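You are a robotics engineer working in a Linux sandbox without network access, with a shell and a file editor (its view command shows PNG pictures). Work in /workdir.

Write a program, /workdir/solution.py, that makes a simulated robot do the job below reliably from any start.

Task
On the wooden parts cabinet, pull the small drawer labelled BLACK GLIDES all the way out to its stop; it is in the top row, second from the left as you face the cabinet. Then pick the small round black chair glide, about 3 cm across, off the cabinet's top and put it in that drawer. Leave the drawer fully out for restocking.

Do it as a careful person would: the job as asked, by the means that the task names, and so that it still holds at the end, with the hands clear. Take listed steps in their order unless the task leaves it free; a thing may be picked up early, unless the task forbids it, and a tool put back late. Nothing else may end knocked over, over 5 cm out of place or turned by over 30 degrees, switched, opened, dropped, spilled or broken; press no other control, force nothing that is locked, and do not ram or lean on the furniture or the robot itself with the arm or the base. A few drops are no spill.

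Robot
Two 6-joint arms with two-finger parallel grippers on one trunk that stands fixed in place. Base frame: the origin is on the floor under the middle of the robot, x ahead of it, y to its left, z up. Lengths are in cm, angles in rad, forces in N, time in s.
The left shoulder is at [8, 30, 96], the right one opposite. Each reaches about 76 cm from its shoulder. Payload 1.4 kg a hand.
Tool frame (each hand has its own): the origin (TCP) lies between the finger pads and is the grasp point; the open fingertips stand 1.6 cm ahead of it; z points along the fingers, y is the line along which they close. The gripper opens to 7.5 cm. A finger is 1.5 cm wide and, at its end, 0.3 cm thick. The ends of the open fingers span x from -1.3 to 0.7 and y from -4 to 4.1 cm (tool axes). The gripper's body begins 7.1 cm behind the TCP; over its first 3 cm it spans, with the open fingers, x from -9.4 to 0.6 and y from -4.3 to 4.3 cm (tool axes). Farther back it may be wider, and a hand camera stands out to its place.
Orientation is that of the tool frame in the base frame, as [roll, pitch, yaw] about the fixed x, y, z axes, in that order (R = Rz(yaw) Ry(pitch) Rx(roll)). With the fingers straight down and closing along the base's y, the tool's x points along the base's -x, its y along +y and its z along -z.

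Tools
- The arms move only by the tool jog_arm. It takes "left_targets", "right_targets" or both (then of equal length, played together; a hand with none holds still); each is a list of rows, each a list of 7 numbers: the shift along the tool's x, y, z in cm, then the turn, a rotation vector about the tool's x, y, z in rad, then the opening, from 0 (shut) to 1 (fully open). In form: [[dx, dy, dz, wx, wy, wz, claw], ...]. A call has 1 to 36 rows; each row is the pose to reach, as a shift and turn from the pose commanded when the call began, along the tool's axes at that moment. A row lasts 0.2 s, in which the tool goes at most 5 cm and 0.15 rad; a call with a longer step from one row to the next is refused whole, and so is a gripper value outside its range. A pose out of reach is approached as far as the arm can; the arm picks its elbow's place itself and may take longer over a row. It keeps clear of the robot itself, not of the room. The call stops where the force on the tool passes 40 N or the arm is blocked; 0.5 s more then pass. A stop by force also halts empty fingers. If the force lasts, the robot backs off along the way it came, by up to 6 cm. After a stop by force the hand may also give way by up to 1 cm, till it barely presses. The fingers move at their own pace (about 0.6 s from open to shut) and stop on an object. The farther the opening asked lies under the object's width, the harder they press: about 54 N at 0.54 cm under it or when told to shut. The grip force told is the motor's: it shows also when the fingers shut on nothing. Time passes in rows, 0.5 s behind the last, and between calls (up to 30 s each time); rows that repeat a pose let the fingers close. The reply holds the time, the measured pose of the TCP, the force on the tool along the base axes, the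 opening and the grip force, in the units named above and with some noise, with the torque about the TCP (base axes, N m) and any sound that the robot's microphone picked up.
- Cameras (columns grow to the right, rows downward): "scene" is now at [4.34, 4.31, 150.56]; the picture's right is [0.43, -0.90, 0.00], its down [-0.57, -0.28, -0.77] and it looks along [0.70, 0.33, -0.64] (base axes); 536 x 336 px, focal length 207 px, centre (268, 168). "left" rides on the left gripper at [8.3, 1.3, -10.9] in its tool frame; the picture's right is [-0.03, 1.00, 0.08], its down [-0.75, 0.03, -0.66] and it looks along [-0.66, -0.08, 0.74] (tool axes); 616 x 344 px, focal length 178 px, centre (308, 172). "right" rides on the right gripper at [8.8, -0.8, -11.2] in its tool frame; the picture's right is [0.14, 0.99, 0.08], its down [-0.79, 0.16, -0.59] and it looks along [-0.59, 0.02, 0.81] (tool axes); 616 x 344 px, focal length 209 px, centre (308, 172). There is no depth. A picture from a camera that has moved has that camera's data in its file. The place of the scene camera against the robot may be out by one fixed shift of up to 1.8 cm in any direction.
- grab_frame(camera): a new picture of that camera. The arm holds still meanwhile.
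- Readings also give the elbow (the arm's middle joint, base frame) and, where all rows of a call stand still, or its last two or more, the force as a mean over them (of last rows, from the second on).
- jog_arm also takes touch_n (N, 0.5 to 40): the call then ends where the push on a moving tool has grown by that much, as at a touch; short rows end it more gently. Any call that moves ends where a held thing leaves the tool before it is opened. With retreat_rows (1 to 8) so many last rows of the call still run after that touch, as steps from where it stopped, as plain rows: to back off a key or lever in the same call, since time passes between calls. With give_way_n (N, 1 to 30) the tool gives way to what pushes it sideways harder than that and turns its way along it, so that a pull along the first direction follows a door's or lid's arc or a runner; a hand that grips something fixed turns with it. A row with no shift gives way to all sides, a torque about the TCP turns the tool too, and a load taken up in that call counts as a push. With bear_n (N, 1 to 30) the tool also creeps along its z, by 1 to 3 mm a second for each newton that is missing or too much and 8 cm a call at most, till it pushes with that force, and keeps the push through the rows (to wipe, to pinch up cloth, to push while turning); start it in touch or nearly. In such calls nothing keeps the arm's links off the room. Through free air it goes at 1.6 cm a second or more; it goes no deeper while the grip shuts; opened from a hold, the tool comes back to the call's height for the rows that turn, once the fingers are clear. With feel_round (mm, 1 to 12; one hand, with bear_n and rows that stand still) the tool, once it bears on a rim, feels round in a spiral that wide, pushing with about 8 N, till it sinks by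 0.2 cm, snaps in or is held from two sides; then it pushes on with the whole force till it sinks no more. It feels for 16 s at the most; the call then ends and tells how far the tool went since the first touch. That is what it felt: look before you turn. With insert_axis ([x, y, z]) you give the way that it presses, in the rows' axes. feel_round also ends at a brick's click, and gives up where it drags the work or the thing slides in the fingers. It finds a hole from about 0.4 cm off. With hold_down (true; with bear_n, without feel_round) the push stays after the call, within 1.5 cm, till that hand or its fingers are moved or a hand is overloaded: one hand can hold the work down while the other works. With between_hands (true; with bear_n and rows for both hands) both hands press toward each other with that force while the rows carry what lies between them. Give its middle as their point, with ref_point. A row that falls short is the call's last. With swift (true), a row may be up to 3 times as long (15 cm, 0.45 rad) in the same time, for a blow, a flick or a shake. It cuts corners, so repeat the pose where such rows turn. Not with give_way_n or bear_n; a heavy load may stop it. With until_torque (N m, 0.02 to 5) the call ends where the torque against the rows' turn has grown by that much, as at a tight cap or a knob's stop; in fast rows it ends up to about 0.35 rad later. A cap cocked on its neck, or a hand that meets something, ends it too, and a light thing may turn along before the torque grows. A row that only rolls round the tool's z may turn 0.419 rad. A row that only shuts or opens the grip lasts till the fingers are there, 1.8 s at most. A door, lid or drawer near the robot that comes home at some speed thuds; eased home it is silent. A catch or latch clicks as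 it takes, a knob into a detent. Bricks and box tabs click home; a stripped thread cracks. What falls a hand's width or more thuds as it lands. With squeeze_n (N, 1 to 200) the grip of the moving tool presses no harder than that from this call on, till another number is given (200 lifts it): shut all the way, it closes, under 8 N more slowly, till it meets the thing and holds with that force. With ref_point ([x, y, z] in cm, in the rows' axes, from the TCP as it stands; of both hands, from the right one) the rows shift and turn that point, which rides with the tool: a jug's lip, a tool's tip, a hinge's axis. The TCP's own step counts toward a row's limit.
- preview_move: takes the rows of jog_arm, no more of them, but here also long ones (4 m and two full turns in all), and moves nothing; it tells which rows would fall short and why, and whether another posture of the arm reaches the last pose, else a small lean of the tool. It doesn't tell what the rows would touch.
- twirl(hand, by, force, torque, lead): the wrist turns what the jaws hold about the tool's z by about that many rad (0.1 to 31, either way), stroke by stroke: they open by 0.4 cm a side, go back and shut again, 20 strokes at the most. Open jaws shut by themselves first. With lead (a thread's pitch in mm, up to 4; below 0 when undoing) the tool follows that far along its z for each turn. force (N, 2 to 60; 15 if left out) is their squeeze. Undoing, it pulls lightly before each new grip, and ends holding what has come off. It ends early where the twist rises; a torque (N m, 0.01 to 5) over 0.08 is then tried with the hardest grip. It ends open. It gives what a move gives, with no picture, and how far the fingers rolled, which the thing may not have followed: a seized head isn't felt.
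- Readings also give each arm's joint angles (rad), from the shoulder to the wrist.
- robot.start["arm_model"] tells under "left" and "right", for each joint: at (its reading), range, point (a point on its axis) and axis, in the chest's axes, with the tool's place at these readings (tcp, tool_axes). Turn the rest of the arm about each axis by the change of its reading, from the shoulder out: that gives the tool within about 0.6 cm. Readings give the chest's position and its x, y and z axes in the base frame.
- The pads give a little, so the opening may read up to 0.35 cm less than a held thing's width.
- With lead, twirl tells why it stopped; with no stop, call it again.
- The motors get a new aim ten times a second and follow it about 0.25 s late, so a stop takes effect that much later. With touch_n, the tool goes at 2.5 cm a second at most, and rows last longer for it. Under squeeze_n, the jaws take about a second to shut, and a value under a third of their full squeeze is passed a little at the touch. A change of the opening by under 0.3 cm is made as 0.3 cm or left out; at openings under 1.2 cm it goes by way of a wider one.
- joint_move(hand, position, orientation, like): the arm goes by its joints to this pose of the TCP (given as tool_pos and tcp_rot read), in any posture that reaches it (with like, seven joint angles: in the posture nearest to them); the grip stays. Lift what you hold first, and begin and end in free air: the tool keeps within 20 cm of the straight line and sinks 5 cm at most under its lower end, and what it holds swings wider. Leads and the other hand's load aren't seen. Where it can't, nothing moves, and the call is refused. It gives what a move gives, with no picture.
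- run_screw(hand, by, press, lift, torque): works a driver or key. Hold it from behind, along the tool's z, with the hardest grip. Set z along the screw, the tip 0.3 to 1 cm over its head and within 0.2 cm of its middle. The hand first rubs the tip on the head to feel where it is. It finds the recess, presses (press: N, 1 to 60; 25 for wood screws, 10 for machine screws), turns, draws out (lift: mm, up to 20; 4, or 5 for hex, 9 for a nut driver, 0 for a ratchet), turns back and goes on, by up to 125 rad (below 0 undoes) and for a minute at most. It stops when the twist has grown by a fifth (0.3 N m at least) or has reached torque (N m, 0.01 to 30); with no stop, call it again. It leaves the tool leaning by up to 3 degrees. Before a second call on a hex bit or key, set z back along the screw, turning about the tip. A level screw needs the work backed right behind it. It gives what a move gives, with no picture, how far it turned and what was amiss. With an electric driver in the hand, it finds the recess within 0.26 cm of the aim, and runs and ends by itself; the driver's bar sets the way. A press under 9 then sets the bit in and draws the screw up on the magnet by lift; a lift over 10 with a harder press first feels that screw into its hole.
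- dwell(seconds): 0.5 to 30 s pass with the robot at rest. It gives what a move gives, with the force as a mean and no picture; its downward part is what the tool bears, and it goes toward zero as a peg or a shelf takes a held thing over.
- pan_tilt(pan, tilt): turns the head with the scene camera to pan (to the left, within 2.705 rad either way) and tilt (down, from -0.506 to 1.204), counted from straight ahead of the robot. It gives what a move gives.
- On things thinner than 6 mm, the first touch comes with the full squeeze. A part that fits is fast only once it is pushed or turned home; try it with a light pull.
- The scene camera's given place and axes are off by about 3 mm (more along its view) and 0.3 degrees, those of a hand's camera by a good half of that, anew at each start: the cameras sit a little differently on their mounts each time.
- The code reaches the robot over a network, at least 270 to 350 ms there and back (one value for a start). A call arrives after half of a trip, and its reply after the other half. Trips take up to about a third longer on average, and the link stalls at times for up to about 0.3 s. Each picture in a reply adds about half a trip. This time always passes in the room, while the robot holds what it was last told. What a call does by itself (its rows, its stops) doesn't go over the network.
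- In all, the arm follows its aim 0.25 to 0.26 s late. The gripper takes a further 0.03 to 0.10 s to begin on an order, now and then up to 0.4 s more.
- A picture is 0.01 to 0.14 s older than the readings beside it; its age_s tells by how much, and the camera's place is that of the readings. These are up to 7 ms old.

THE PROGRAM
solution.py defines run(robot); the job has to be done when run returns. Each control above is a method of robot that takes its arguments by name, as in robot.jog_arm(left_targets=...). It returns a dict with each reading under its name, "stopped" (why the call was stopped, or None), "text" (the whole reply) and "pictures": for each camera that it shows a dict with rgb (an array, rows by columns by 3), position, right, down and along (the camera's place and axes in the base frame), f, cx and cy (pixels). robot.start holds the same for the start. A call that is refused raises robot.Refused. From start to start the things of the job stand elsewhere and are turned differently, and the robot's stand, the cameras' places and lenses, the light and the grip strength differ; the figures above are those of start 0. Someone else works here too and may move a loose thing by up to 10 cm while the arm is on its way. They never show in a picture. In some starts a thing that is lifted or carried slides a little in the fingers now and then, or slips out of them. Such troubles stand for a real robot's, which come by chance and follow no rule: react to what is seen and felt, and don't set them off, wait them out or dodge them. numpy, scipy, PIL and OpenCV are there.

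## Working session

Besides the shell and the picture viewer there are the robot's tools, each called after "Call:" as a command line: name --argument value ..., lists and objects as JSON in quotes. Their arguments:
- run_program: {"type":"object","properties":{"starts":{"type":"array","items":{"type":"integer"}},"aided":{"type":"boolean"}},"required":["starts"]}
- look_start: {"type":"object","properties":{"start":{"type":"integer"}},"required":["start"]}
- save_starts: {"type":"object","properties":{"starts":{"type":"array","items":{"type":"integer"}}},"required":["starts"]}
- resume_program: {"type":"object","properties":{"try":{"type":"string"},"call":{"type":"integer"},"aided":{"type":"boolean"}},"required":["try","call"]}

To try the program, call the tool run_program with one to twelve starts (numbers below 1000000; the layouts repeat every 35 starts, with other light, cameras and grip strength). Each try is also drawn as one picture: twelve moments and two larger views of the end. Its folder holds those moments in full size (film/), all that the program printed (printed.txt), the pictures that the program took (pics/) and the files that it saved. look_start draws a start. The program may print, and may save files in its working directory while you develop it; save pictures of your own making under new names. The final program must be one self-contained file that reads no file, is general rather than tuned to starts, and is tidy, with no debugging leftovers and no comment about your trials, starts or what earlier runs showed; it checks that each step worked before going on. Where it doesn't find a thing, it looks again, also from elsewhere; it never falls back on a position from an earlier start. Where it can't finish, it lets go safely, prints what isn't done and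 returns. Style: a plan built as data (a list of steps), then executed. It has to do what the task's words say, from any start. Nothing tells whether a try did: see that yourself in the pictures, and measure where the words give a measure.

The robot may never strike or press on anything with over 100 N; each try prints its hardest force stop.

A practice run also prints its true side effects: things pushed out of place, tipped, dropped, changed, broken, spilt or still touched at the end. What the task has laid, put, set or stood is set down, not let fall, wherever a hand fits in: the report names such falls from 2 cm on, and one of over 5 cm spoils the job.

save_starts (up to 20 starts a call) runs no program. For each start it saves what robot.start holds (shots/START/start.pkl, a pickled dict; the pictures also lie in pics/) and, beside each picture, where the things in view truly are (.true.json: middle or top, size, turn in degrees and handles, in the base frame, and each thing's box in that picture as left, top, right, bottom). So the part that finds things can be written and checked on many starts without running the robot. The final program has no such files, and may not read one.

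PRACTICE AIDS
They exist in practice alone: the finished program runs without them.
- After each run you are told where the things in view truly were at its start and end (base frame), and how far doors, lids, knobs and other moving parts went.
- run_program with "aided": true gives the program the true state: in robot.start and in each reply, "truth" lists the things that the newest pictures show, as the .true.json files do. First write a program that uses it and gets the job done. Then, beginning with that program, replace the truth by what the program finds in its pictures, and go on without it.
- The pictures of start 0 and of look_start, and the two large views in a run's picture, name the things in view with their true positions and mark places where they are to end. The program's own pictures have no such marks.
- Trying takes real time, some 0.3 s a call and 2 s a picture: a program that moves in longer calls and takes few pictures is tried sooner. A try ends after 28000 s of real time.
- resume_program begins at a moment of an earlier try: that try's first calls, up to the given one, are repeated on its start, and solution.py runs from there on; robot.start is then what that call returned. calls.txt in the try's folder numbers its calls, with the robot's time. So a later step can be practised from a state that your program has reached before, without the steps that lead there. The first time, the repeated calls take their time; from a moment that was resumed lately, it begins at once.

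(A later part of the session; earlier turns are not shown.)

```bash
cd /workdir/dev; ls; wc -l p[1-9]_*.py dbg.py; cat mk.sh; cat p8_job.py
```

```text
bak
bundle.py
calib.py
common.py
dbg.py
e1.py
e2.py
ed.py
fits.pkl
hard.pkl
hfits.pkl
lc.sh
lg.sh
lib.py
meas.pkl
mk.sh
mont.py
o5.txt
o6.txt
oa.txt
ob.txt
p1_geom.py
p2_arm.py
p3_room.py
p4_see.py
p5_path.py
p6_robot.py
p7_choose.py
p8_job.py
r1.py
sh.py
sh2.py
t1.py
t10.py
t11.py
t12.py
t13.py
t14.py
t15.py
t16.py
t2.py
t20.py
t21.py
t22.py
t23.py
t24.py
t25.py
t26.py
t27.py
t28.py
t29.py
t3.py
t30.py
t31.py
t32.py
t33.py
t34.py
t35.py
t36.py
t37.py
t38.py
t39.py
t4.py
t40.py
t41.py
t42.py
t5.py
t6.py
t7.py
t8.py
t9.py
x1.py
x2.py
x3.py
xlib.py
zm.py
   81 p1_geom.py
   99 p2_arm.py
  194 p3_room.py
  329 p4_see.py
   76 p5_path.py
  295 p6_robot.py
  231 p7_choose.py
  403 p8_job.py
   63 dbg.py
 1771 total
#!/bin/sh
cd /workdir/dev; cat p[1-9]_*.py dbg.py > ../solution.py; python3 -m py_compile ../solution.py && echo built
# ---------------------------------------------------------------- the job

# A battery that is moved: by which arm, its grip where it belongs and where it is now, and a map with both places.
Moved = namedtuple("Moved", "arm home now clutter")


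class Job:
    """The robot, what it knows so far, and the steps of the job."""

    def __init__(self, robot):
        self.robot, self.readings = robot, dict(robot.start)
        self.arms = [Arm(self, side) for side in ("left", "right")]
        self.cabinet = self.glide = self.carrier = self.taken_at = self.hold = None
        self.moved = None

    def call(self, control, **arguments):
        try:
            reply = getattr(self.robot, control)(**arguments)
        except self.robot.Refused as refusal:
            raise Failed(f"{control} was refused: {refusal}") from refusal
        self.readings.update(reply)
        return reply

    def view(self, camera):
        picture = self.call("grab_frame", camera=camera)["pictures"][camera]
        return View(picture, [part for arm in self.arms for part in arm.parts(camera)])

    def views_of(self, patch, span, distance, count, gauge=False):
        """Pictures of a patch by the hands' cameras, each from another place."""
        eyes = []
        for _ in range(count):
            choice = best_of([viewpoint(arm, patch, span, distance, eyes) for arm in self.arms],
                             "no hand can bring its camera there")
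            eyes.append(choice.pose @ choice.arm.model.camera)
            choice.arm.reach(choice.pose, FULL_OPEN)
            sight = choice.arm.glance(gauge)
            if sight:
                yield sight

    @property
    def out(self):
        return self.cabinet.out[WANTED]

    @property
    def holding(self):
        return self.carrier is not None and self.carrier.opening == 0 and 1.0 < self.carrier.width < 3.4

    @property
    def stowed(self):
        return self.glide is not None and self.glide[2] < RIM_Z

    @property
    def taken(self):
        return self.holding or self.stowed

    # -- looking round

    def find_cabinet(self):
        pan, tilt = self.readings["head pan, tilt"]
        for more_pan, more_tilt in ((0, 0), (0.3, 0.1), (-0.3, 0.1), (0.9, 0), (-0.9, 0), (1.6, 0), (-1.6, 0)):
            if more_pan:
                self.call("pan_tilt", pan=float(np.clip(pan + more_pan, -2.7, 2.7)), tilt=min(tilt + more_tilt, 1.2))
            view = self.view("scene")
            quality, frame = max((fit_cabinet(view, guess) for guess in cabinet_guesses(view)), key=lambda fit: fit[0])
            if quality > 0.65:
                self.cabinet = Cabinet(frame)
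                return
        raise Failed("the head camera doesn't show the cabinet")

    def clear_hands(self):
        for arm in self.arms:
            _, y, z = arm.pose[:3, 3]
            if y > TOP_Y[0] and 0 < z < BATTERY_HEIGHT + 4 and self.cabinet.clutter.distance(arm.pose[None, :3, 3]) < 0:
                arm.creep(shift((BATTERY_HEIGHT + 5 - z) * Z) @ arm.pose)
            arm.fold()

    def views_of_top(self):
        """Pictures of the top, which map the batteries anew: over the drawer and left of it, then farther right."""
        clutter = Clutter()
        for x, count in ((-9, 4), (16, 2)):
            for view, eye in self.views_of(shift(x, 10, 0), (15, 16), 34, count):
                clutter.carve(view, eye, battery_pixels(view, eye))
                self.cabinet.clutter = clutter
                yield view, eye, (TOP_X[0], x + 22)

    def map_top(self):
        if next(self.views_of_top(), None) is None:
            raise Failed("the hands' cameras don't show the top")

    def survey_top(self, views):
        best = NO_SIGHTING
        for count, (view, eye, xs) in enumerate(self.views_of_top(), 1):
            sighting = spot_glide(view, eye, self.cabinet.clutter, xs, TOP_Y, 0)
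            best = max(best, sighting, key=lambda sighting: sighting.merit)
            if count >= views and best.merit > SURE:
                break
        return best

    def survey_drawers(self):
        patch = pose(turn(X, np.pi / 2 - 0.04 * self.out), (0, FRONT_Y[0] - self.out, -10))
        for _ in self.views_of(patch, (14, 6), 25, 3, gauge=True):
            if self.cabinet.seen[WANTED]:
                return
        raise Failed("the drawer's label is not to be seen")

    def survey_tray(self):
        best, front = NO_SIGHTING, FRONT_Y[1] - self.out
        for view, eye in self.views_of(shift(0, (front + TOP_Y[0]) / 2, FLOOR_Z), (5.5, 4.5), 30, 3):
            sighting = spot_glide(view, eye, self.cabinet.clutter, INNER_X, (front, TOP_Y[0] + 6), FLOOR_Z)
            best = max(best, sighting, key=lambda sighting: sighting.merit)
            if best.merit > SURE:
                break
        return best

    # -- the drawer

    def pull_drawer(self):
        """Pulls to the stop with one grip, or with several where the top's overhang or the joints call for it."""
        for _ in range(3):
            goals = [TRAVEL] + [goal for goal in (6.5, 11.5) if goal > self.out + 2][:1]
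            options = [(knob_grip(arm, self.out, goal), goal) for goal in goals for arm in self.arms]
            choices = [choice._replace(pose=(choice.pose, goal), merit=choice.merit + 0.6 * (goal == TRAVEL))
                       for choice, goal in options]
            arm, (grip, goal) = best_of(choices, "no hand can get at the knob")[:2]
            self.pull(arm, grip, goal)
            if goal == TRAVEL:
                return
        raise Failed("the drawer doesn't come out")

    def pull(self, arm, grip, goal):
        def at_knob(back):
            return shift(-self.out * Y) @ grip @ shift(-back * Z)

        arm.reach(at_knob(4.5), KNOB_OPENING)
        arm.look(gauge=True)
        arm.approach(at_knob(2.8))
        arm.look(gauge=True)
        arm.arrive(at_knob(2.2), 1.0)
        arm.arrive(at_knob(0))
        try:
            arm.grip(0)
            self.draw_out(arm, goal)
        finally:
            arm.relax()
            arm.grip(KNOB_OPENING)
            arm.creep(arm.pose @ shift(-3 * Z))

    def draw_out(self, arm, goal):
        shut_y = arm.pose[1, 3] + self.out

        def draw(length, step):
            """Tells how far the drawer came."""
            if not 1.3 < arm.width < 2.8:
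                raise Failed("the knob is not in the fingers")
            before = self.out
            arm.push(-length * Y, step)
            self.cabinet.out[WANTED] = shut_y - arm.pose[1, 3]
            return self.out - before

        draw(max(min(goal, TRAVEL - 1) - self.out, 0), 1.0)
        if goal < TRAVEL:
            return
        for _ in range(9):
            if draw(0.8, 0.4) < 0.25 and self.out > TRAVEL - 1.5 or self.out > TRAVEL + 2:
                self.cabinet.out[WANTED] = TRAVEL
                return
        raise Failed("the drawer doesn't come to its stop")

    def drawer_is_out(self):
        self.survey_drawers()
        if self.out < TRAVEL - 0.5:
            raise Failed(f"the drawer is {self.out:.1f} cm out, of {TRAVEL}")
        self.cabinet.out[WANTED] = TRAVEL

    # -- the glide

    def find_glide(self, views=2):
        self.glide, best = None, self.survey_top(views)
        if best.merit <= SURE:
            best = self.survey_tray()
        if best.merit < LIKELY:
            raise Failed("the glide is not to be seen")
        self.glide = best.place

    def transfers(self):
        return [transfer(arm, self.glide) for arm in self.arms]

    def slides(self):
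        return [glide_slide(arm, self.glide) for arm in self.arms]

    def access(self):
        """How easily the glide can be gripped or slid."""
        return easiest(self.transfers() + self.slides()).ease

    def lies_well(self):
        """Whether the glide is fairly easy to grip, or at least easier to grip than to slide."""
        ease = easiest(self.transfers()).ease
        return ease > FAIR_EASE or ease > easiest(self.slides()).ease

    def close_in(self, arm, planned, opening):
        """Brings the hand to a pose that was planned for the glide, and gives it as the camera has corrected it."""
        def corrected(view, eye):
            if eye[2, 3] < 0.5:
                return goal
            merit, glide = track_glide(view, eye, self.glide)
            if merit < 0.8 * LIKELY or abs(glide[2]) > 0.8:
                arm.creep(standoff(arm, planned))
                raise Failed("the glide no longer lies where it was seen")
            return shift(glide - self.glide) @ planned

        goal = planned
        arm.reach(standoff(arm, planned), opening)
        goal = corrected(*arm.look())
        arm.approach(backed(goal, 3.5))
        for _ in range(3):
            goal = corrected(*arm.picture())
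            if arm.miss(goal) < 0.35:
                break
            arm.arrive(goal, 0.7)
        return goal

    def slide_glide(self):
        """Draws the glide under the fingertips to where it is easier to grip."""
        arm, (start, end, _) = best_of(self.slides(), "no hand can get at the glide")[:2]
        self.close_in(arm, shift(Z) @ start, 0)
        try:
            arm.settle(start)
            arm.push((end - start)[:3, 3], 0.25)
        finally:
            arm.creep(shift(2 * Z) @ arm.pose)
            arm.creep(standoff(arm, shift(-2 * Z) @ arm.pose))

    def glide_is_handy(self):
        self.find_glide()
        best_of(self.transfers(), "the glide still lies where no hand can grip it")

    def pick_glide(self):
        arm, grip = best_of(self.transfers(), "no hand can bring the glide to the drawer")[:2]
        self.taken_at = self.close_in(arm, grip, GLIDE_OPENING)
        if abs(grip[2, 1]) > 0.15:  # a leaning hand rests its lower finger, so that the upper one catches the rim
            arm.push(-(0.5 + (arm.pose - self.taken_at)[2, 3]) * Z, 0.3)
        self.carrier = arm
        arm.grip(0)
        arm.move(backed(self.taken_at, 4), 0.6)

    def glide_is_held(self):
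        if not self.holding:
            raise Failed("the glide is not in the fingers")

    def carry(self, goal):
        arm, corners, ease, _ = carrying_way(self.carrier, self.carrier.pose, goal)
        if ease > LEAST_EASE:
            arm.walk(np.concatenate([between(a, b, 0.2) for a, b in zip(corners, corners[1:])]))
        else:
            arm.travel(goal)

    def carry_glide(self):
        self.hold = best_of([drawer_hold(self.carrier, self.taken_at)], "the hand can't get into the drawer").pose
        self.carry(raised(self.hold, OVER_DRAWER))

    def set_glide_down(self):
        arm = self.carrier
        for height in (OVER_DRAWER - 2, 2.5):
            arm.look()
            arm.approach(raised(self.hold, height))
            self.glide_is_held()
        self.let_down(self.hold)
        arm.creep(raised(self.hold, 4))
        arm.move(raised(self.hold, OVER_DRAWER), 1.0)

    def let_down(self, place):
        """Lowers the glide until it rests, about at that pose of the hand, and lets it go."""
        arm = self.carrier
        arm.settle(place)
        self.glide_is_held()
        arm.push(0.6 * Z, 0.3)
        arm.grip(arm.width + 1.0)
        self.glide = None

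    def glide_is_in(self):
        merit, place = self.survey_tray()
        if merit < LIKELY:
            raise Failed("the glide is not to be seen in the drawer")
        self.glide = place

    # -- a battery that is in the way

    def make_room(self):
        """Where a closer look still finds no good way to get at the glide, moves the battery that hinders it."""
        self.find_glide(views=4)
        ease, clutter = self.access(), self.cabinet.clutter
        if ease > FAIR_EASE:
            return
        remedy = next(self.remedies(clutter, max(ease + 0.2, FAIR_EASE)), None)
        self.cabinet.clutter = clutter
        if remedy:
            self.move_battery(*remedy)
            self.find_glide(views=4)

    def remedies(self, clutter, ease):
        """Tries out on the map which moves of a battery would give that easy an access to the glide."""
        for battery in clutter.batteries(self.glide)[:2]:
            self.cabinet.clutter = others = clutter.marked(battery, False)
            for goal in places_aside(battery, others, self.glide) if self.access() > ease else ():
                self.cabinet.clutter = others
                move = easiest([battery_move(arm, battery, goal) for arm in self.arms])
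                self.cabinet.clutter = others.marked(goal, True)
                if move.ease > LEAST_EASE and self.access() > ease:
                    home, aside = move.pose
                    yield Moved(move.arm, home, home, clutter.marked(goal, True)), aside

    def move_battery(self, battery, end):
        """Draws it by its handle, which bears a part of its weight, and notes where it is left."""
        arm, home, start, self.cabinet.clutter = battery
        arm.reach(backed(start, OVER_GLIDE), GLIDE_OPENING)
        arm.glance()
        arm.approach(backed(start, 3.5))
        arm.arrive(start, 0.8)
        arm.grip(0)
        arm.push(1.5 * Z, 0.4)
        try:
            for _ in range(2):
                if not 0.6 < arm.width < 3:
                    raise Failed("the battery's handle is not in the fingers")
                arm.push((end - arm.pose)[:3, 3] * [1, 1, 0], 0.4)
        finally:
            arm.relax()
            now = shift((arm.pose - start)[:3, 3] * [1, 1, 0]) @ start
            self.moved = battery._replace(now=now) if apart(now, home) > 2 else None
            arm.grip(GLIDE_OPENING)
            arm.creep(backed(now, OVER_GLIDE))

    def put_battery_back(self):
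        self.move_battery(self.moved, self.moved.home)

    def battery_is_back(self):
        if self.moved:
            raise Failed("the battery doesn't stand where it stood")

    # -- giving up

    def withdraw(self):
        """Puts a glide that is still held back where it lay, and takes the hands away."""
        if self.holding:
            self.carry(backed(self.taken_at, 3))
            self.carrier.arrive(raised(self.taken_at, 1), 1.0)
            self.let_down(self.taken_at)
            self.carrier.creep(backed(self.taken_at, OVER_GLIDE))
        if self.moved:
            self.put_battery_back()
        if self.cabinet:
            self.clear_hands()


# ---------------------------------------------------------------- the plan

Step = namedtuple("Step", "name do check back_to needless", defaults=(None, None, lambda job: False))
TRIES = 8

PLAN = [
    Step("find the cabinet", Job.find_cabinet),
    Step("fold the arms", Job.clear_hands),
    Step("look over the top", Job.map_top),
    Step("look at the drawer", Job.survey_drawers),
    Step("pull the drawer out to its stop", Job.pull_drawer, Job.drawer_is_out, "look at the drawer"),
    Step("find the glide", Job.find_glide, None, None, lambda job: job.taken),
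    Step("make room for the hand", Job.make_room, None, "find the glide",
         lambda job: job.taken or job.moved or easiest(job.transfers()).ease > FAIR_EASE),
    Step("draw the glide within reach", Job.slide_glide, Job.glide_is_handy, "find the glide",
         lambda job: job.taken or job.lies_well()),
    Step("pick the glide up", Job.pick_glide, Job.glide_is_held, "find the glide", lambda job: job.taken),
    Step("carry the glide to the drawer", Job.carry_glide, Job.glide_is_held, "find the glide", lambda job: job.stowed),
    Step("set the glide down in it", Job.set_glide_down, Job.glide_is_in, "find the glide", lambda job: job.stowed),
    Step("put back what was moved", Job.put_battery_back, Job.battery_is_back, None, lambda job: not job.moved),
    Step("leave the drawer fully out", Job.drawer_is_out, None, "look at the drawer"),
    Step("take the hands away", Job.clear_hands),
]


def run(robot):
    job, names = Job(robot), [step.name for step in PLAN]
    index, failures = 0, [0] * len(PLAN)
    while index < len(PLAN) and failures[index] < TRIES:
        step = PLAN[index]
        try:
            if not step.needless(job):
                step.do(job)
                if step.check:
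                    step.check(job)
            index += 1
        except Failed as failure:
            print(f"{step.name}: {failure}")
            failures[index] += 1
            if failures[index] < TRIES:
                index = names.index(step.back_to or step.name)
    if index == len(PLAN):
        print("Done: the glide lies in the drawer, and the drawer is fully out.")
        return
    print("Not done: " + "; ".join(names[index:]) + ".")
    try:
        job.withdraw()
    except Failed as failure:
        print(f"The arms stay where they are: {failure}")
```

```bash
cd /workdir/dev; cat p1_geom.py p2_arm.py p3_room.py
```

```text
import copy
from collections import namedtuple

import cv2
import numpy as np
from scipy import ndimage, optimize
from scipy.spatial.transform import Rotation

X, Y, Z = np.eye(3)
RNG = np.random.default_rng(0)


class Failed(Exception):
    """A step could not be done."""


# ---------------------------------------------------------------- geometry

def unit(v):
    v = np.asarray(v, float)
    return v / np.maximum(np.linalg.norm(v, axis=-1, keepdims=True), 1e-12)


def pose(R=np.eye(3), p=(0, 0, 0)):
    R, p = np.asarray(R, float), np.asarray(p, float)
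    T = np.zeros(np.broadcast_shapes(R.shape[:-2], p.shape[:-1]) + (4, 4))
    T[..., :3, :3], T[..., :3, 3], T[..., 3, 3] = R, p, 1
    return T


def shift(*p):
    return pose(p=p[0] if len(p) == 1 else p)


def inv(T):
    return np.linalg.inv(T)


def apply(T, points):
    """Points (n, 3) or one point through a pose or a stack of poses."""
    points = np.asarray(points, float)
    if points.ndim == 1:
        return T[..., :3, :3] @ points + T[..., :3, 3]
    return points @ np.swapaxes(T[..., :3, :3], -1, -2) + T[..., None, :3, 3]


def turn(axis, angle):
    """Rotation matrices about one axis."""
    K = np.cross(np.eye(3), unit(axis))
    angle = np.asarray(angle, float)[..., None, None]
    return np.eye(3) + np.sin(angle) * K + (1 - np.cos(angle)) * (K @ K)


def rotvec(T):
    return Rotation.from_matrix(T[..., :3, :3]).as_rotvec()


def twist(v):
    """The pose of a shift and a rotation vector."""
    return pose(Rotation.from_rotvec(v[..., 3:]).as_matrix(), v[..., :3])


def angle_about(axis, a, b):
    """The turn about an axis that brings direction a to b."""
    along = (a @ axis) * (b @ axis)
    return np.arctan2(np.cross(a, b) @ axis, (a * b).sum(-1) - along)


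def yaw_of(T):
    return np.arctan2(T[..., 1, 0], T[..., 0, 0])


def wrap(a):
    return (a + np.pi) % (2 * np.pi) - np.pi


def grid(*axes):
    """All combinations of the values, one array an axis."""
    return [m.ravel() for m in np.meshgrid(*axes, indexing="ij")]


# ---------------------------------------------------------------- the arm's model

JOINTS = [0, 1, 3, 4, 5, 6]
FULL_OPEN = 7.5
PAD = np.array([-0.4, 0.0, 0.6])
TRUNK = [((-7, 16.8), (-42.5, 42.5), (79, 87)), ((-8, 8), (-8, 8), (0, 79)),
         ((-3.5, 3.5), (-3.5, 3.5), (87, 138)), ((-12, 12), (-12, 12), (138, 170))]


def beads(a, b, n):
    """Spheres (x, y, z, radius) strung from a to b."""
    return np.linspace(np.asarray(a, float), np.asarray(b, float), n)


def finger_spheres():
    """The rim of one finger, its pad at y = 0: a straight front and a back that widens like a ramp."""
    rim = np.array([[0.4, -6.4], [0.4, 1.35], [-0.8, 1.35], [-5.4, -2.8], [-7.4, -4.0], [-9.2, -4.6], [-9.2, -6.4]])
    run = np.r_[0, np.cumsum(np.linalg.norm(np.diff(rim, axis=0), axis=1))]
    at = np.r_[np.linspace(0, run[1], 8), np.linspace(run[2], run[5], 11), run[6]]
    x, z = np.interp(at, run, rim[:, 0]), np.interp(at, run, rim[:, 1])
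    thick = np.interp(z, [-4.5, 1.35], [2.0, 0.1])
    return np.vstack([np.c_[x, y, z, np.full(len(x), 0.25)] for y in (np.full(len(x), 0.2), thick)])


FINGER = finger_spheres()


class ArmModel:
    """Kinematics of one arm, and its shape as spheres."""

    def __init__(self, data, chest, camera):
        self.at = np.array(data["at"])[JOINTS]
        self.low, self.high = np.array(data["range"])[JOINTS].T
        self.point = apply(chest, np.array(data["point"])[JOINTS])
        self.axis = unit(np.array(data["axis"])[JOINTS] @ chest[:3, :3].T)
        axes = Rotation.from_matrix(np.array(data["tool_axes"]).T).as_matrix()
        self.tool = chest @ pose(axes, data["tcp"])
        p, a = self.point, self.axis
        self.wrist = p[4] + a[4] * ((p[5] - p[4]) @ a[4])
        self.low[2] = self.at[2] - angle_about(a[1], p[2] - p[1], p[3] - p[2]) + 0.15
        self.camera = camera

    def links(self, q):
        T, out = np.eye(4), []
        for k in range(6):
            R = turn(self.axis[k], np.asarray(q)[..., k] - self.at[k])
            T = T @ pose(R, self.point[k] - R @ self.point[k])
            out.append(T)
        return out

    def forward(self, q):
        return self.links(q)[5] @ self.tool

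    def inverse(self, T):
        """Joint angles for tool poses, with the elbow up. Out of reach, the elbow comes out straight."""
        p, a = self.point, self.axis
        D = T @ inv(self.tool)
        wrist = apply(D, self.wrist)
        d0 = angle_about(a[0], np.cross(a[1], Z), wrist - p[0])
        back = turn(a[0], -d0)
        R = back @ D[..., :3, :3]
        wrist = (back @ (wrist - p[0])[..., None])[..., 0] + p[0]
        roll_axis = R @ a[5]
        sense = np.sign(np.cross(a[4], a[5]) @ a[1])
        d4 = sense * (np.arcsin(np.clip(roll_axis @ a[1], -1, 1)) - np.arcsin(a[5] @ a[1]))
        pitch = angle_about(a[1], turn(a[4], d4) @ a[5], roll_axis)
        flange = turn(a[1], pitch) @ turn(a[4], d4)
        d5 = angle_about(a[5], a[4], np.swapaxes(flange, -1, -2) @ R @ a[4])
        reach = wrist - turn(a[1], pitch) @ (self.wrist - p[3]) - p[1]
        upper, fore = p[2] - p[1], p[3] - p[2]
        lu, lf = np.linalg.norm(upper), np.linalg.norm(fore)
        bend = ((reach ** 2).sum(-1) - lu ** 2 - lf ** 2) / (2 * lu * lf)
        d2 = np.arccos(np.clip(bend, -1, 1)) - angle_about(a[1], upper, fore)
        d1 = angle_about(a[1], upper + turn(a[1], d2) @ fore, reach)
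        middle = (self.low + self.high) / 2
        return middle + wrap(self.at + np.stack([d0, d1, d2, pitch - d1 - d2, d4, d5], -1) - middle)

    def hand_parts(self, opening):
        """The hand in the tool frame: two fingers, their rails, the motor and the camera."""
        eye = apply(self.camera, -1.1 * Z) * [1, 0, 1]
        finger = FINGER + [0, opening / 2, 0, 0]
        rails = [beads([x, -3.1, -7.8, 1.2], [x, 3.1, -7.8, 1.2], 5) for x in (-0.4, -3.0, -5.8, -8.4)]
        return [finger, finger * [1, -1, 1, 1], np.vstack(rails),
                beads([-4.9, 0, -10.5, 3.4], [-4.4, 0, -17, 3.4], 4),
                np.vstack([beads([-0.5, 0, -11.8, 0.9], np.r_[eye, 0.9], 7), np.r_[eye, 1.7]])]

    def spheres(self, q, opening):
        """Middles and radii of the spheres of hand and arm at these joint angles."""
        p, links = self.point, self.links(q)
        crook = p[2] + 6.0 * turn(self.axis[1], -1.33) @ unit(p[3] - p[2])
        motor = p[4] + 0.25 * (p[4] - self.wrist)
        parts = [(links[5] @ self.tool, np.vstack(self.hand_parts(opening))),
                 (links[3], beads(np.r_[p[3], 4.4], np.r_[motor, 4.0], 3)),
                 (links[2], beads(np.r_[crook, 4.4], np.r_[p[3], 3.6], 7)),
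                 (links[1], beads(np.r_[p[2], 5.6], np.r_[(p[2] + 2 * p[1]) / 3, 4.2], 5))]
        return (np.concatenate([apply(T, s[:, :3]) for T, s in parts], -2),
                np.concatenate([s[:, 3] for _, s in parts]))


# ---------------------------------------------------------------- the cabinet's model
# Cabinet frame: x to the right as one faces it, y into it, z up. The origin lies on
# the top, over the knob of the wanted drawer when that is shut.

TOP_X, TOP_Y, TOP_Z = (-24.0, 66.0), (-3.15, 26.85), (-2.35, 0.0)
BODY_X, BODY_Y, HEIGHT = (-22.8, 64.8), (2.8, 26.85), 95.3
PITCH = np.array([14.0, 0.0, -8.5])
DRAWERS = [(column, row) for row in range(6) for column in range(-1, 5)]
WANTED = DRAWERS.index((0, 0))
FRONT_X, FRONT_Y, FRONT_Z = (-6.75, 6.75), (2.0, 2.8), (-10.6, -3.1)
LABEL_X, LABEL_Z = (-5.52, 5.52), (-6.72, -4.86)
INNER_X, FLOOR_Z, RIM_Z = (-6.15, 6.15), -10.07, -3.5
KNOB = np.array([0.0, 0.0, -8.27])
KNOB_BOX = (-1.1, 1.1), (-0.7, 0.9), (-1.1, 1.1)
TRAVEL, AJAR = 16.4, 3.3
WALL_Y = 28.0
LEEWAY = 0.6
BATTERY_FOOT, BATTERY_BODY, BATTERY_HEIGHT, HANDLE_INSET = np.array([9.8, 6.4]), 8.2, 10.1, 1.6
GLIDE_RADIUS, GLIDE_HEIGHT = 1.36, 1.6
WOOD, PAPER, OTHER = range(3)


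class Boxes:
    """A set of boxes, to cast rays at and to keep clear of."""

    def __init__(self):
        self.poses, self.halves, self.stuff, self.drawer, self.outlined = [], [], [], [], []

    def add(self, xs, ys, zs, frame=np.eye(4), stuff=WOOD, drawer=-1, outlined=False):
        span = np.array([xs, ys, zs], float)
        self.poses.append(frame @ shift(span.mean(1)))
        self.halves.append(np.abs(span[:, 1] - span[:, 0]) / 2)
        self.stuff.append(stuff)
        self.drawer.append(drawer)
        self.outlined.append(outlined)
        return self

    def distance(self, points):
        """Signed distance of points from the nearest box."""
        flat = points.reshape(-1, 3).T.astype(np.float32)
        nearest = np.full(flat.shape[1], np.inf, np.float32)
        for T, half in zip(np.float32(self.poses), np.float32(self.halves)):
            d = np.abs(T[:3, :3].T @ (flat - T[:3, 3:])) - half[:, None]
            nearest = np.minimum(nearest, np.sqrt((np.maximum(d, 0) ** 2).sum(0)) + np.minimum(d.max(0), 0))
        return nearest.reshape(points.shape[:-1])

    def cast(self, origin, rays):
        """For each ray: how far it goes, what it meets, and a number for the face that it meets."""
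        depth, stuff, face = np.full(len(rays), np.inf), np.full(len(rays), OTHER), np.full(len(rays), -1)
        for k, (T, half) in enumerate(zip(self.poses, self.halves)):
            start, d = np.atleast_2d(origin - T[:3, 3]) @ T[:3, :3], T[:3, :3].T @ rays.T + 1e-12
            a, b = (-half - start).T / d, (half - start).T / d
            entries = np.minimum(a, b)
            enter = entries.max(0)
            hit = (enter <= np.maximum(a, b).min(0)) & (enter > 0) & (enter < depth)
            depth[hit], stuff[hit], face[hit] = enter[hit], self.stuff[k], 3 * k + entries[:, hit].argmax(0)
        return depth, stuff, face

    def in_sight(self, origin, points):
        """Whether no box stands between the origin and each point."""
        origins, rays = np.broadcast_arrays(origin, points - origin)
        return self.cast(origins.reshape(-1, 3), rays.reshape(-1, 3))[0].reshape(rays.shape[:-1]) > 0.98

    def edges(self, spacing=0.4):
        """Points on the edges of the outlined boxes, their directions, edge numbers and drawers."""
        parts = []
        for k in np.flatnonzero(self.outlined):
            T, half = self.poses[k], self.halves[k]
            for axis in np.flatnonzero(half > 0.5):
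                along = np.eye(3)[axis]
                n = int(2 * half[axis] / spacing) + 1
                steps = np.outer(np.linspace(0.4 - half[axis], half[axis] - 0.4, n), along)
                for corner in np.unique(CORNERS * half * (1 - along), axis=0):
                    parts.append((apply(T, corner + steps), np.tile(T[:3, axis], (n, 1)),
                                  np.full(n, len(parts)), np.full(n, self.drawer[k])))
        return [np.concatenate(column) for column in zip(*parts)]


CORNERS = np.array(grid([-1, 1], [-1, 1], [-1, 1])).T


class Clutter:
    """Where on the top batteries may stand: a map that pictures whittle down."""

    CELL, CORNER = 0.25, np.array([TOP_X[0], TOP_Y[0]]) - 10

    def __init__(self):
        x, y = np.meshgrid(np.arange(self.CORNER[0], TOP_X[1] + 10, self.CELL),
                           np.arange(self.CORNER[1], TOP_Y[1] + 10, self.CELL))
        self.cells = np.stack([x, y, 0 * x], -1)
        self.keep((x > TOP_X[0]) & (x < TOP_X[1]) & (y > TOP_Y[0] - 2) & (y < TOP_Y[1]))

    def keep(self, taken):
        self.taken = taken
        outside, inside = (cv2.distanceTransform(np.uint8(m), cv2.DIST_L2, 5) for m in (~taken, taken))
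        self.apart = self.CELL * (outside - inside)

    def carve(self, view, eye, solid):
        """Frees the cells over which the picture shows something else than a battery."""
        pixels = view.project(eye, self.cells[self.taken][:, None] + np.outer(np.linspace(0.4, BATTERY_BODY, 5), Z))
        row, column, shown = view.index(pixels)
        taken = self.taken.copy()
        taken[self.taken] = ~(shown & ~solid[row, column]).any(1)
        self.keep(ndimage.binary_opening(ndimage.binary_fill_holes(taken), iterations=2))

    def batteries(self, near):
        """The frames of the batteries that stand out singly, x along their length, the nearest first."""
        frames = []
        for outline in cv2.findContours(np.uint8(self.taken), cv2.RETR_EXTERNAL, cv2.CHAIN_APPROX_SIMPLE)[0]:
            middle, sides, angle = cv2.minAreaRect(np.float32(self.CORNER + self.CELL * outline))
            if np.abs(sorted(sides, reverse=True) - BATTERY_FOOT).max() < 2:
                frames.append(pose(turn(Z, np.radians(angle + 90 * (sides[1] > sides[0]))), (*middle, 0)))
        return sorted(frames, key=lambda frame: np.linalg.norm(frame[:3, 3] - near))

    def marked(self, battery, taken):
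        """A copy of the map with a battery put on it or taken off."""
        under = (np.abs(apply(inv(battery), self.cells))[..., :2] < BATTERY_FOOT / 2 + 1.3).all(-1)
        other = copy.copy(self)
        other.keep(np.where(under, taken, self.taken))
        return other

    def distance(self, points):
        on_map = np.clip(points[..., :2], self.CORNER, self.cells[-1, -1, :2])
        aside = sample(self.apart, (on_map - self.CORNER) / self.CELL) + np.abs(points[..., :2] - on_map).max(-1)

        def from_prism(aside, height):
            over = np.maximum(points[..., 2] - height, -points[..., 2])
            return np.hypot(np.maximum(aside, 0), np.maximum(over, 0)) + np.minimum(np.maximum(aside, over), 0)

        return np.minimum(from_prism(aside, BATTERY_BODY), from_prism(aside + HANDLE_INSET, BATTERY_HEIGHT))

    def gap(self, eyes, places):
        """By how much the lines of sight to glides at these places pass the batteries."""
        return self.distance(np.linspace(eyes[..., :3, 3], places + GLIDE_HEIGHT / 2 * Z, 32)).min(0)


class Cabinet:
    """What is known of the cabinet: its frame in the base frame, how far its drawers are out, what stands on it."""

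    def __init__(self, frame):
        self.frame = frame
        self.out = np.zeros(len(DRAWERS))
        self.seen = np.zeros(len(DRAWERS), bool)
        self.clutter = Clutter()

    def drawer_frame(self, k):
        column, row = DRAWERS[k]
        return shift(PITCH * [column, 0, row] - self.out[k] * Y)

    def looks(self):
        """The boxes that a camera sees."""
        boxes = Boxes().add(TOP_X, TOP_Y, TOP_Z, outlined=True)
        boxes.add(BODY_X, BODY_Y, (-HEIGHT, TOP_Z[0]), outlined=True)
        for k in range(len(DRAWERS)):
            frame = self.drawer_frame(k)
            boxes.add(LABEL_X, (FRONT_Y[0] - 0.01,) * 2, LABEL_Z, frame, PAPER, k, True)
            boxes.add(*KNOB_BOX, frame @ shift(KNOB))
            if k == WANTED:
                add_tray(boxes, self.out[k])
            else:
                boxes.add(FRONT_X, (FRONT_Y[0], 20), FRONT_Z, frame)
        return boxes

    def solids(self, out):
        """The boxes to keep clear of, with the wanted drawer that far out.

        The faces that things lie on are lowered a little, since the fingertips go down to them.
        """
        boxes = Boxes().add(TOP_X, TOP_Y, (TOP_Z[0], -LEEWAY)).add(BODY_X, BODY_Y, (-HEIGHT, TOP_Z[0]))
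        add_tray(boxes, out, FLOOR_Z - LEEWAY)
        for k, (column, row) in enumerate(DRAWERS):
            if k != WANTED and abs(column) <= 1 and row <= 1:
                frame = shift(PITCH * [column, 0, row] - (self.out[k] if self.seen[k] else AJAR) * Y)
                boxes.add(FRONT_X, (FRONT_Y[0], 20), FRONT_Z, frame).add(*KNOB_BOX, frame @ shift(KNOB))
        knobs = (KNOB_BOX[1][0] - AJAR, BODY_Y[1])
        boxes.add(BODY_X, knobs, (-HEIGHT, FRONT_Z[1] + 2 * PITCH[2]))
        boxes.add((2 * PITCH[0] + FRONT_X[0], BODY_X[1]), knobs, (-HEIGHT, FRONT_Z[1]))
        boxes.add((-300, 300), (WALL_Y, WALL_Y + 60), (-HEIGHT, 150))
        boxes.add((-40, TOP_X[0] - 3), (TOP_Y[1], WALL_Y + 5), (-HEIGHT, 150))
        boxes.add((5, 90), (WALL_Y - 5, WALL_Y + 5), (20, 150))
        for part in TRUNK:
            boxes.add(*part, inv(self.frame))
        return boxes


def add_tray(boxes, out, floor=FLOOR_Z):
    """The wanted drawer, as a front, a floor and two sides."""
    frame, length = shift(-out * Y), (FRONT_Y[1], FRONT_Y[1] + 20)
    boxes.add(FRONT_X, FRONT_Y, FRONT_Z, frame, drawer=WANTED, outlined=out > 8)
    boxes.add(INNER_X, length, (floor - 0.4, floor), frame)
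    for side in (-1, 1):
        boxes.add(side * (INNER_X[1] + np.array([0, 0.4])), length, (FLOOR_Z - 0.4, RIM_Z), frame, outlined=out > 8)
```

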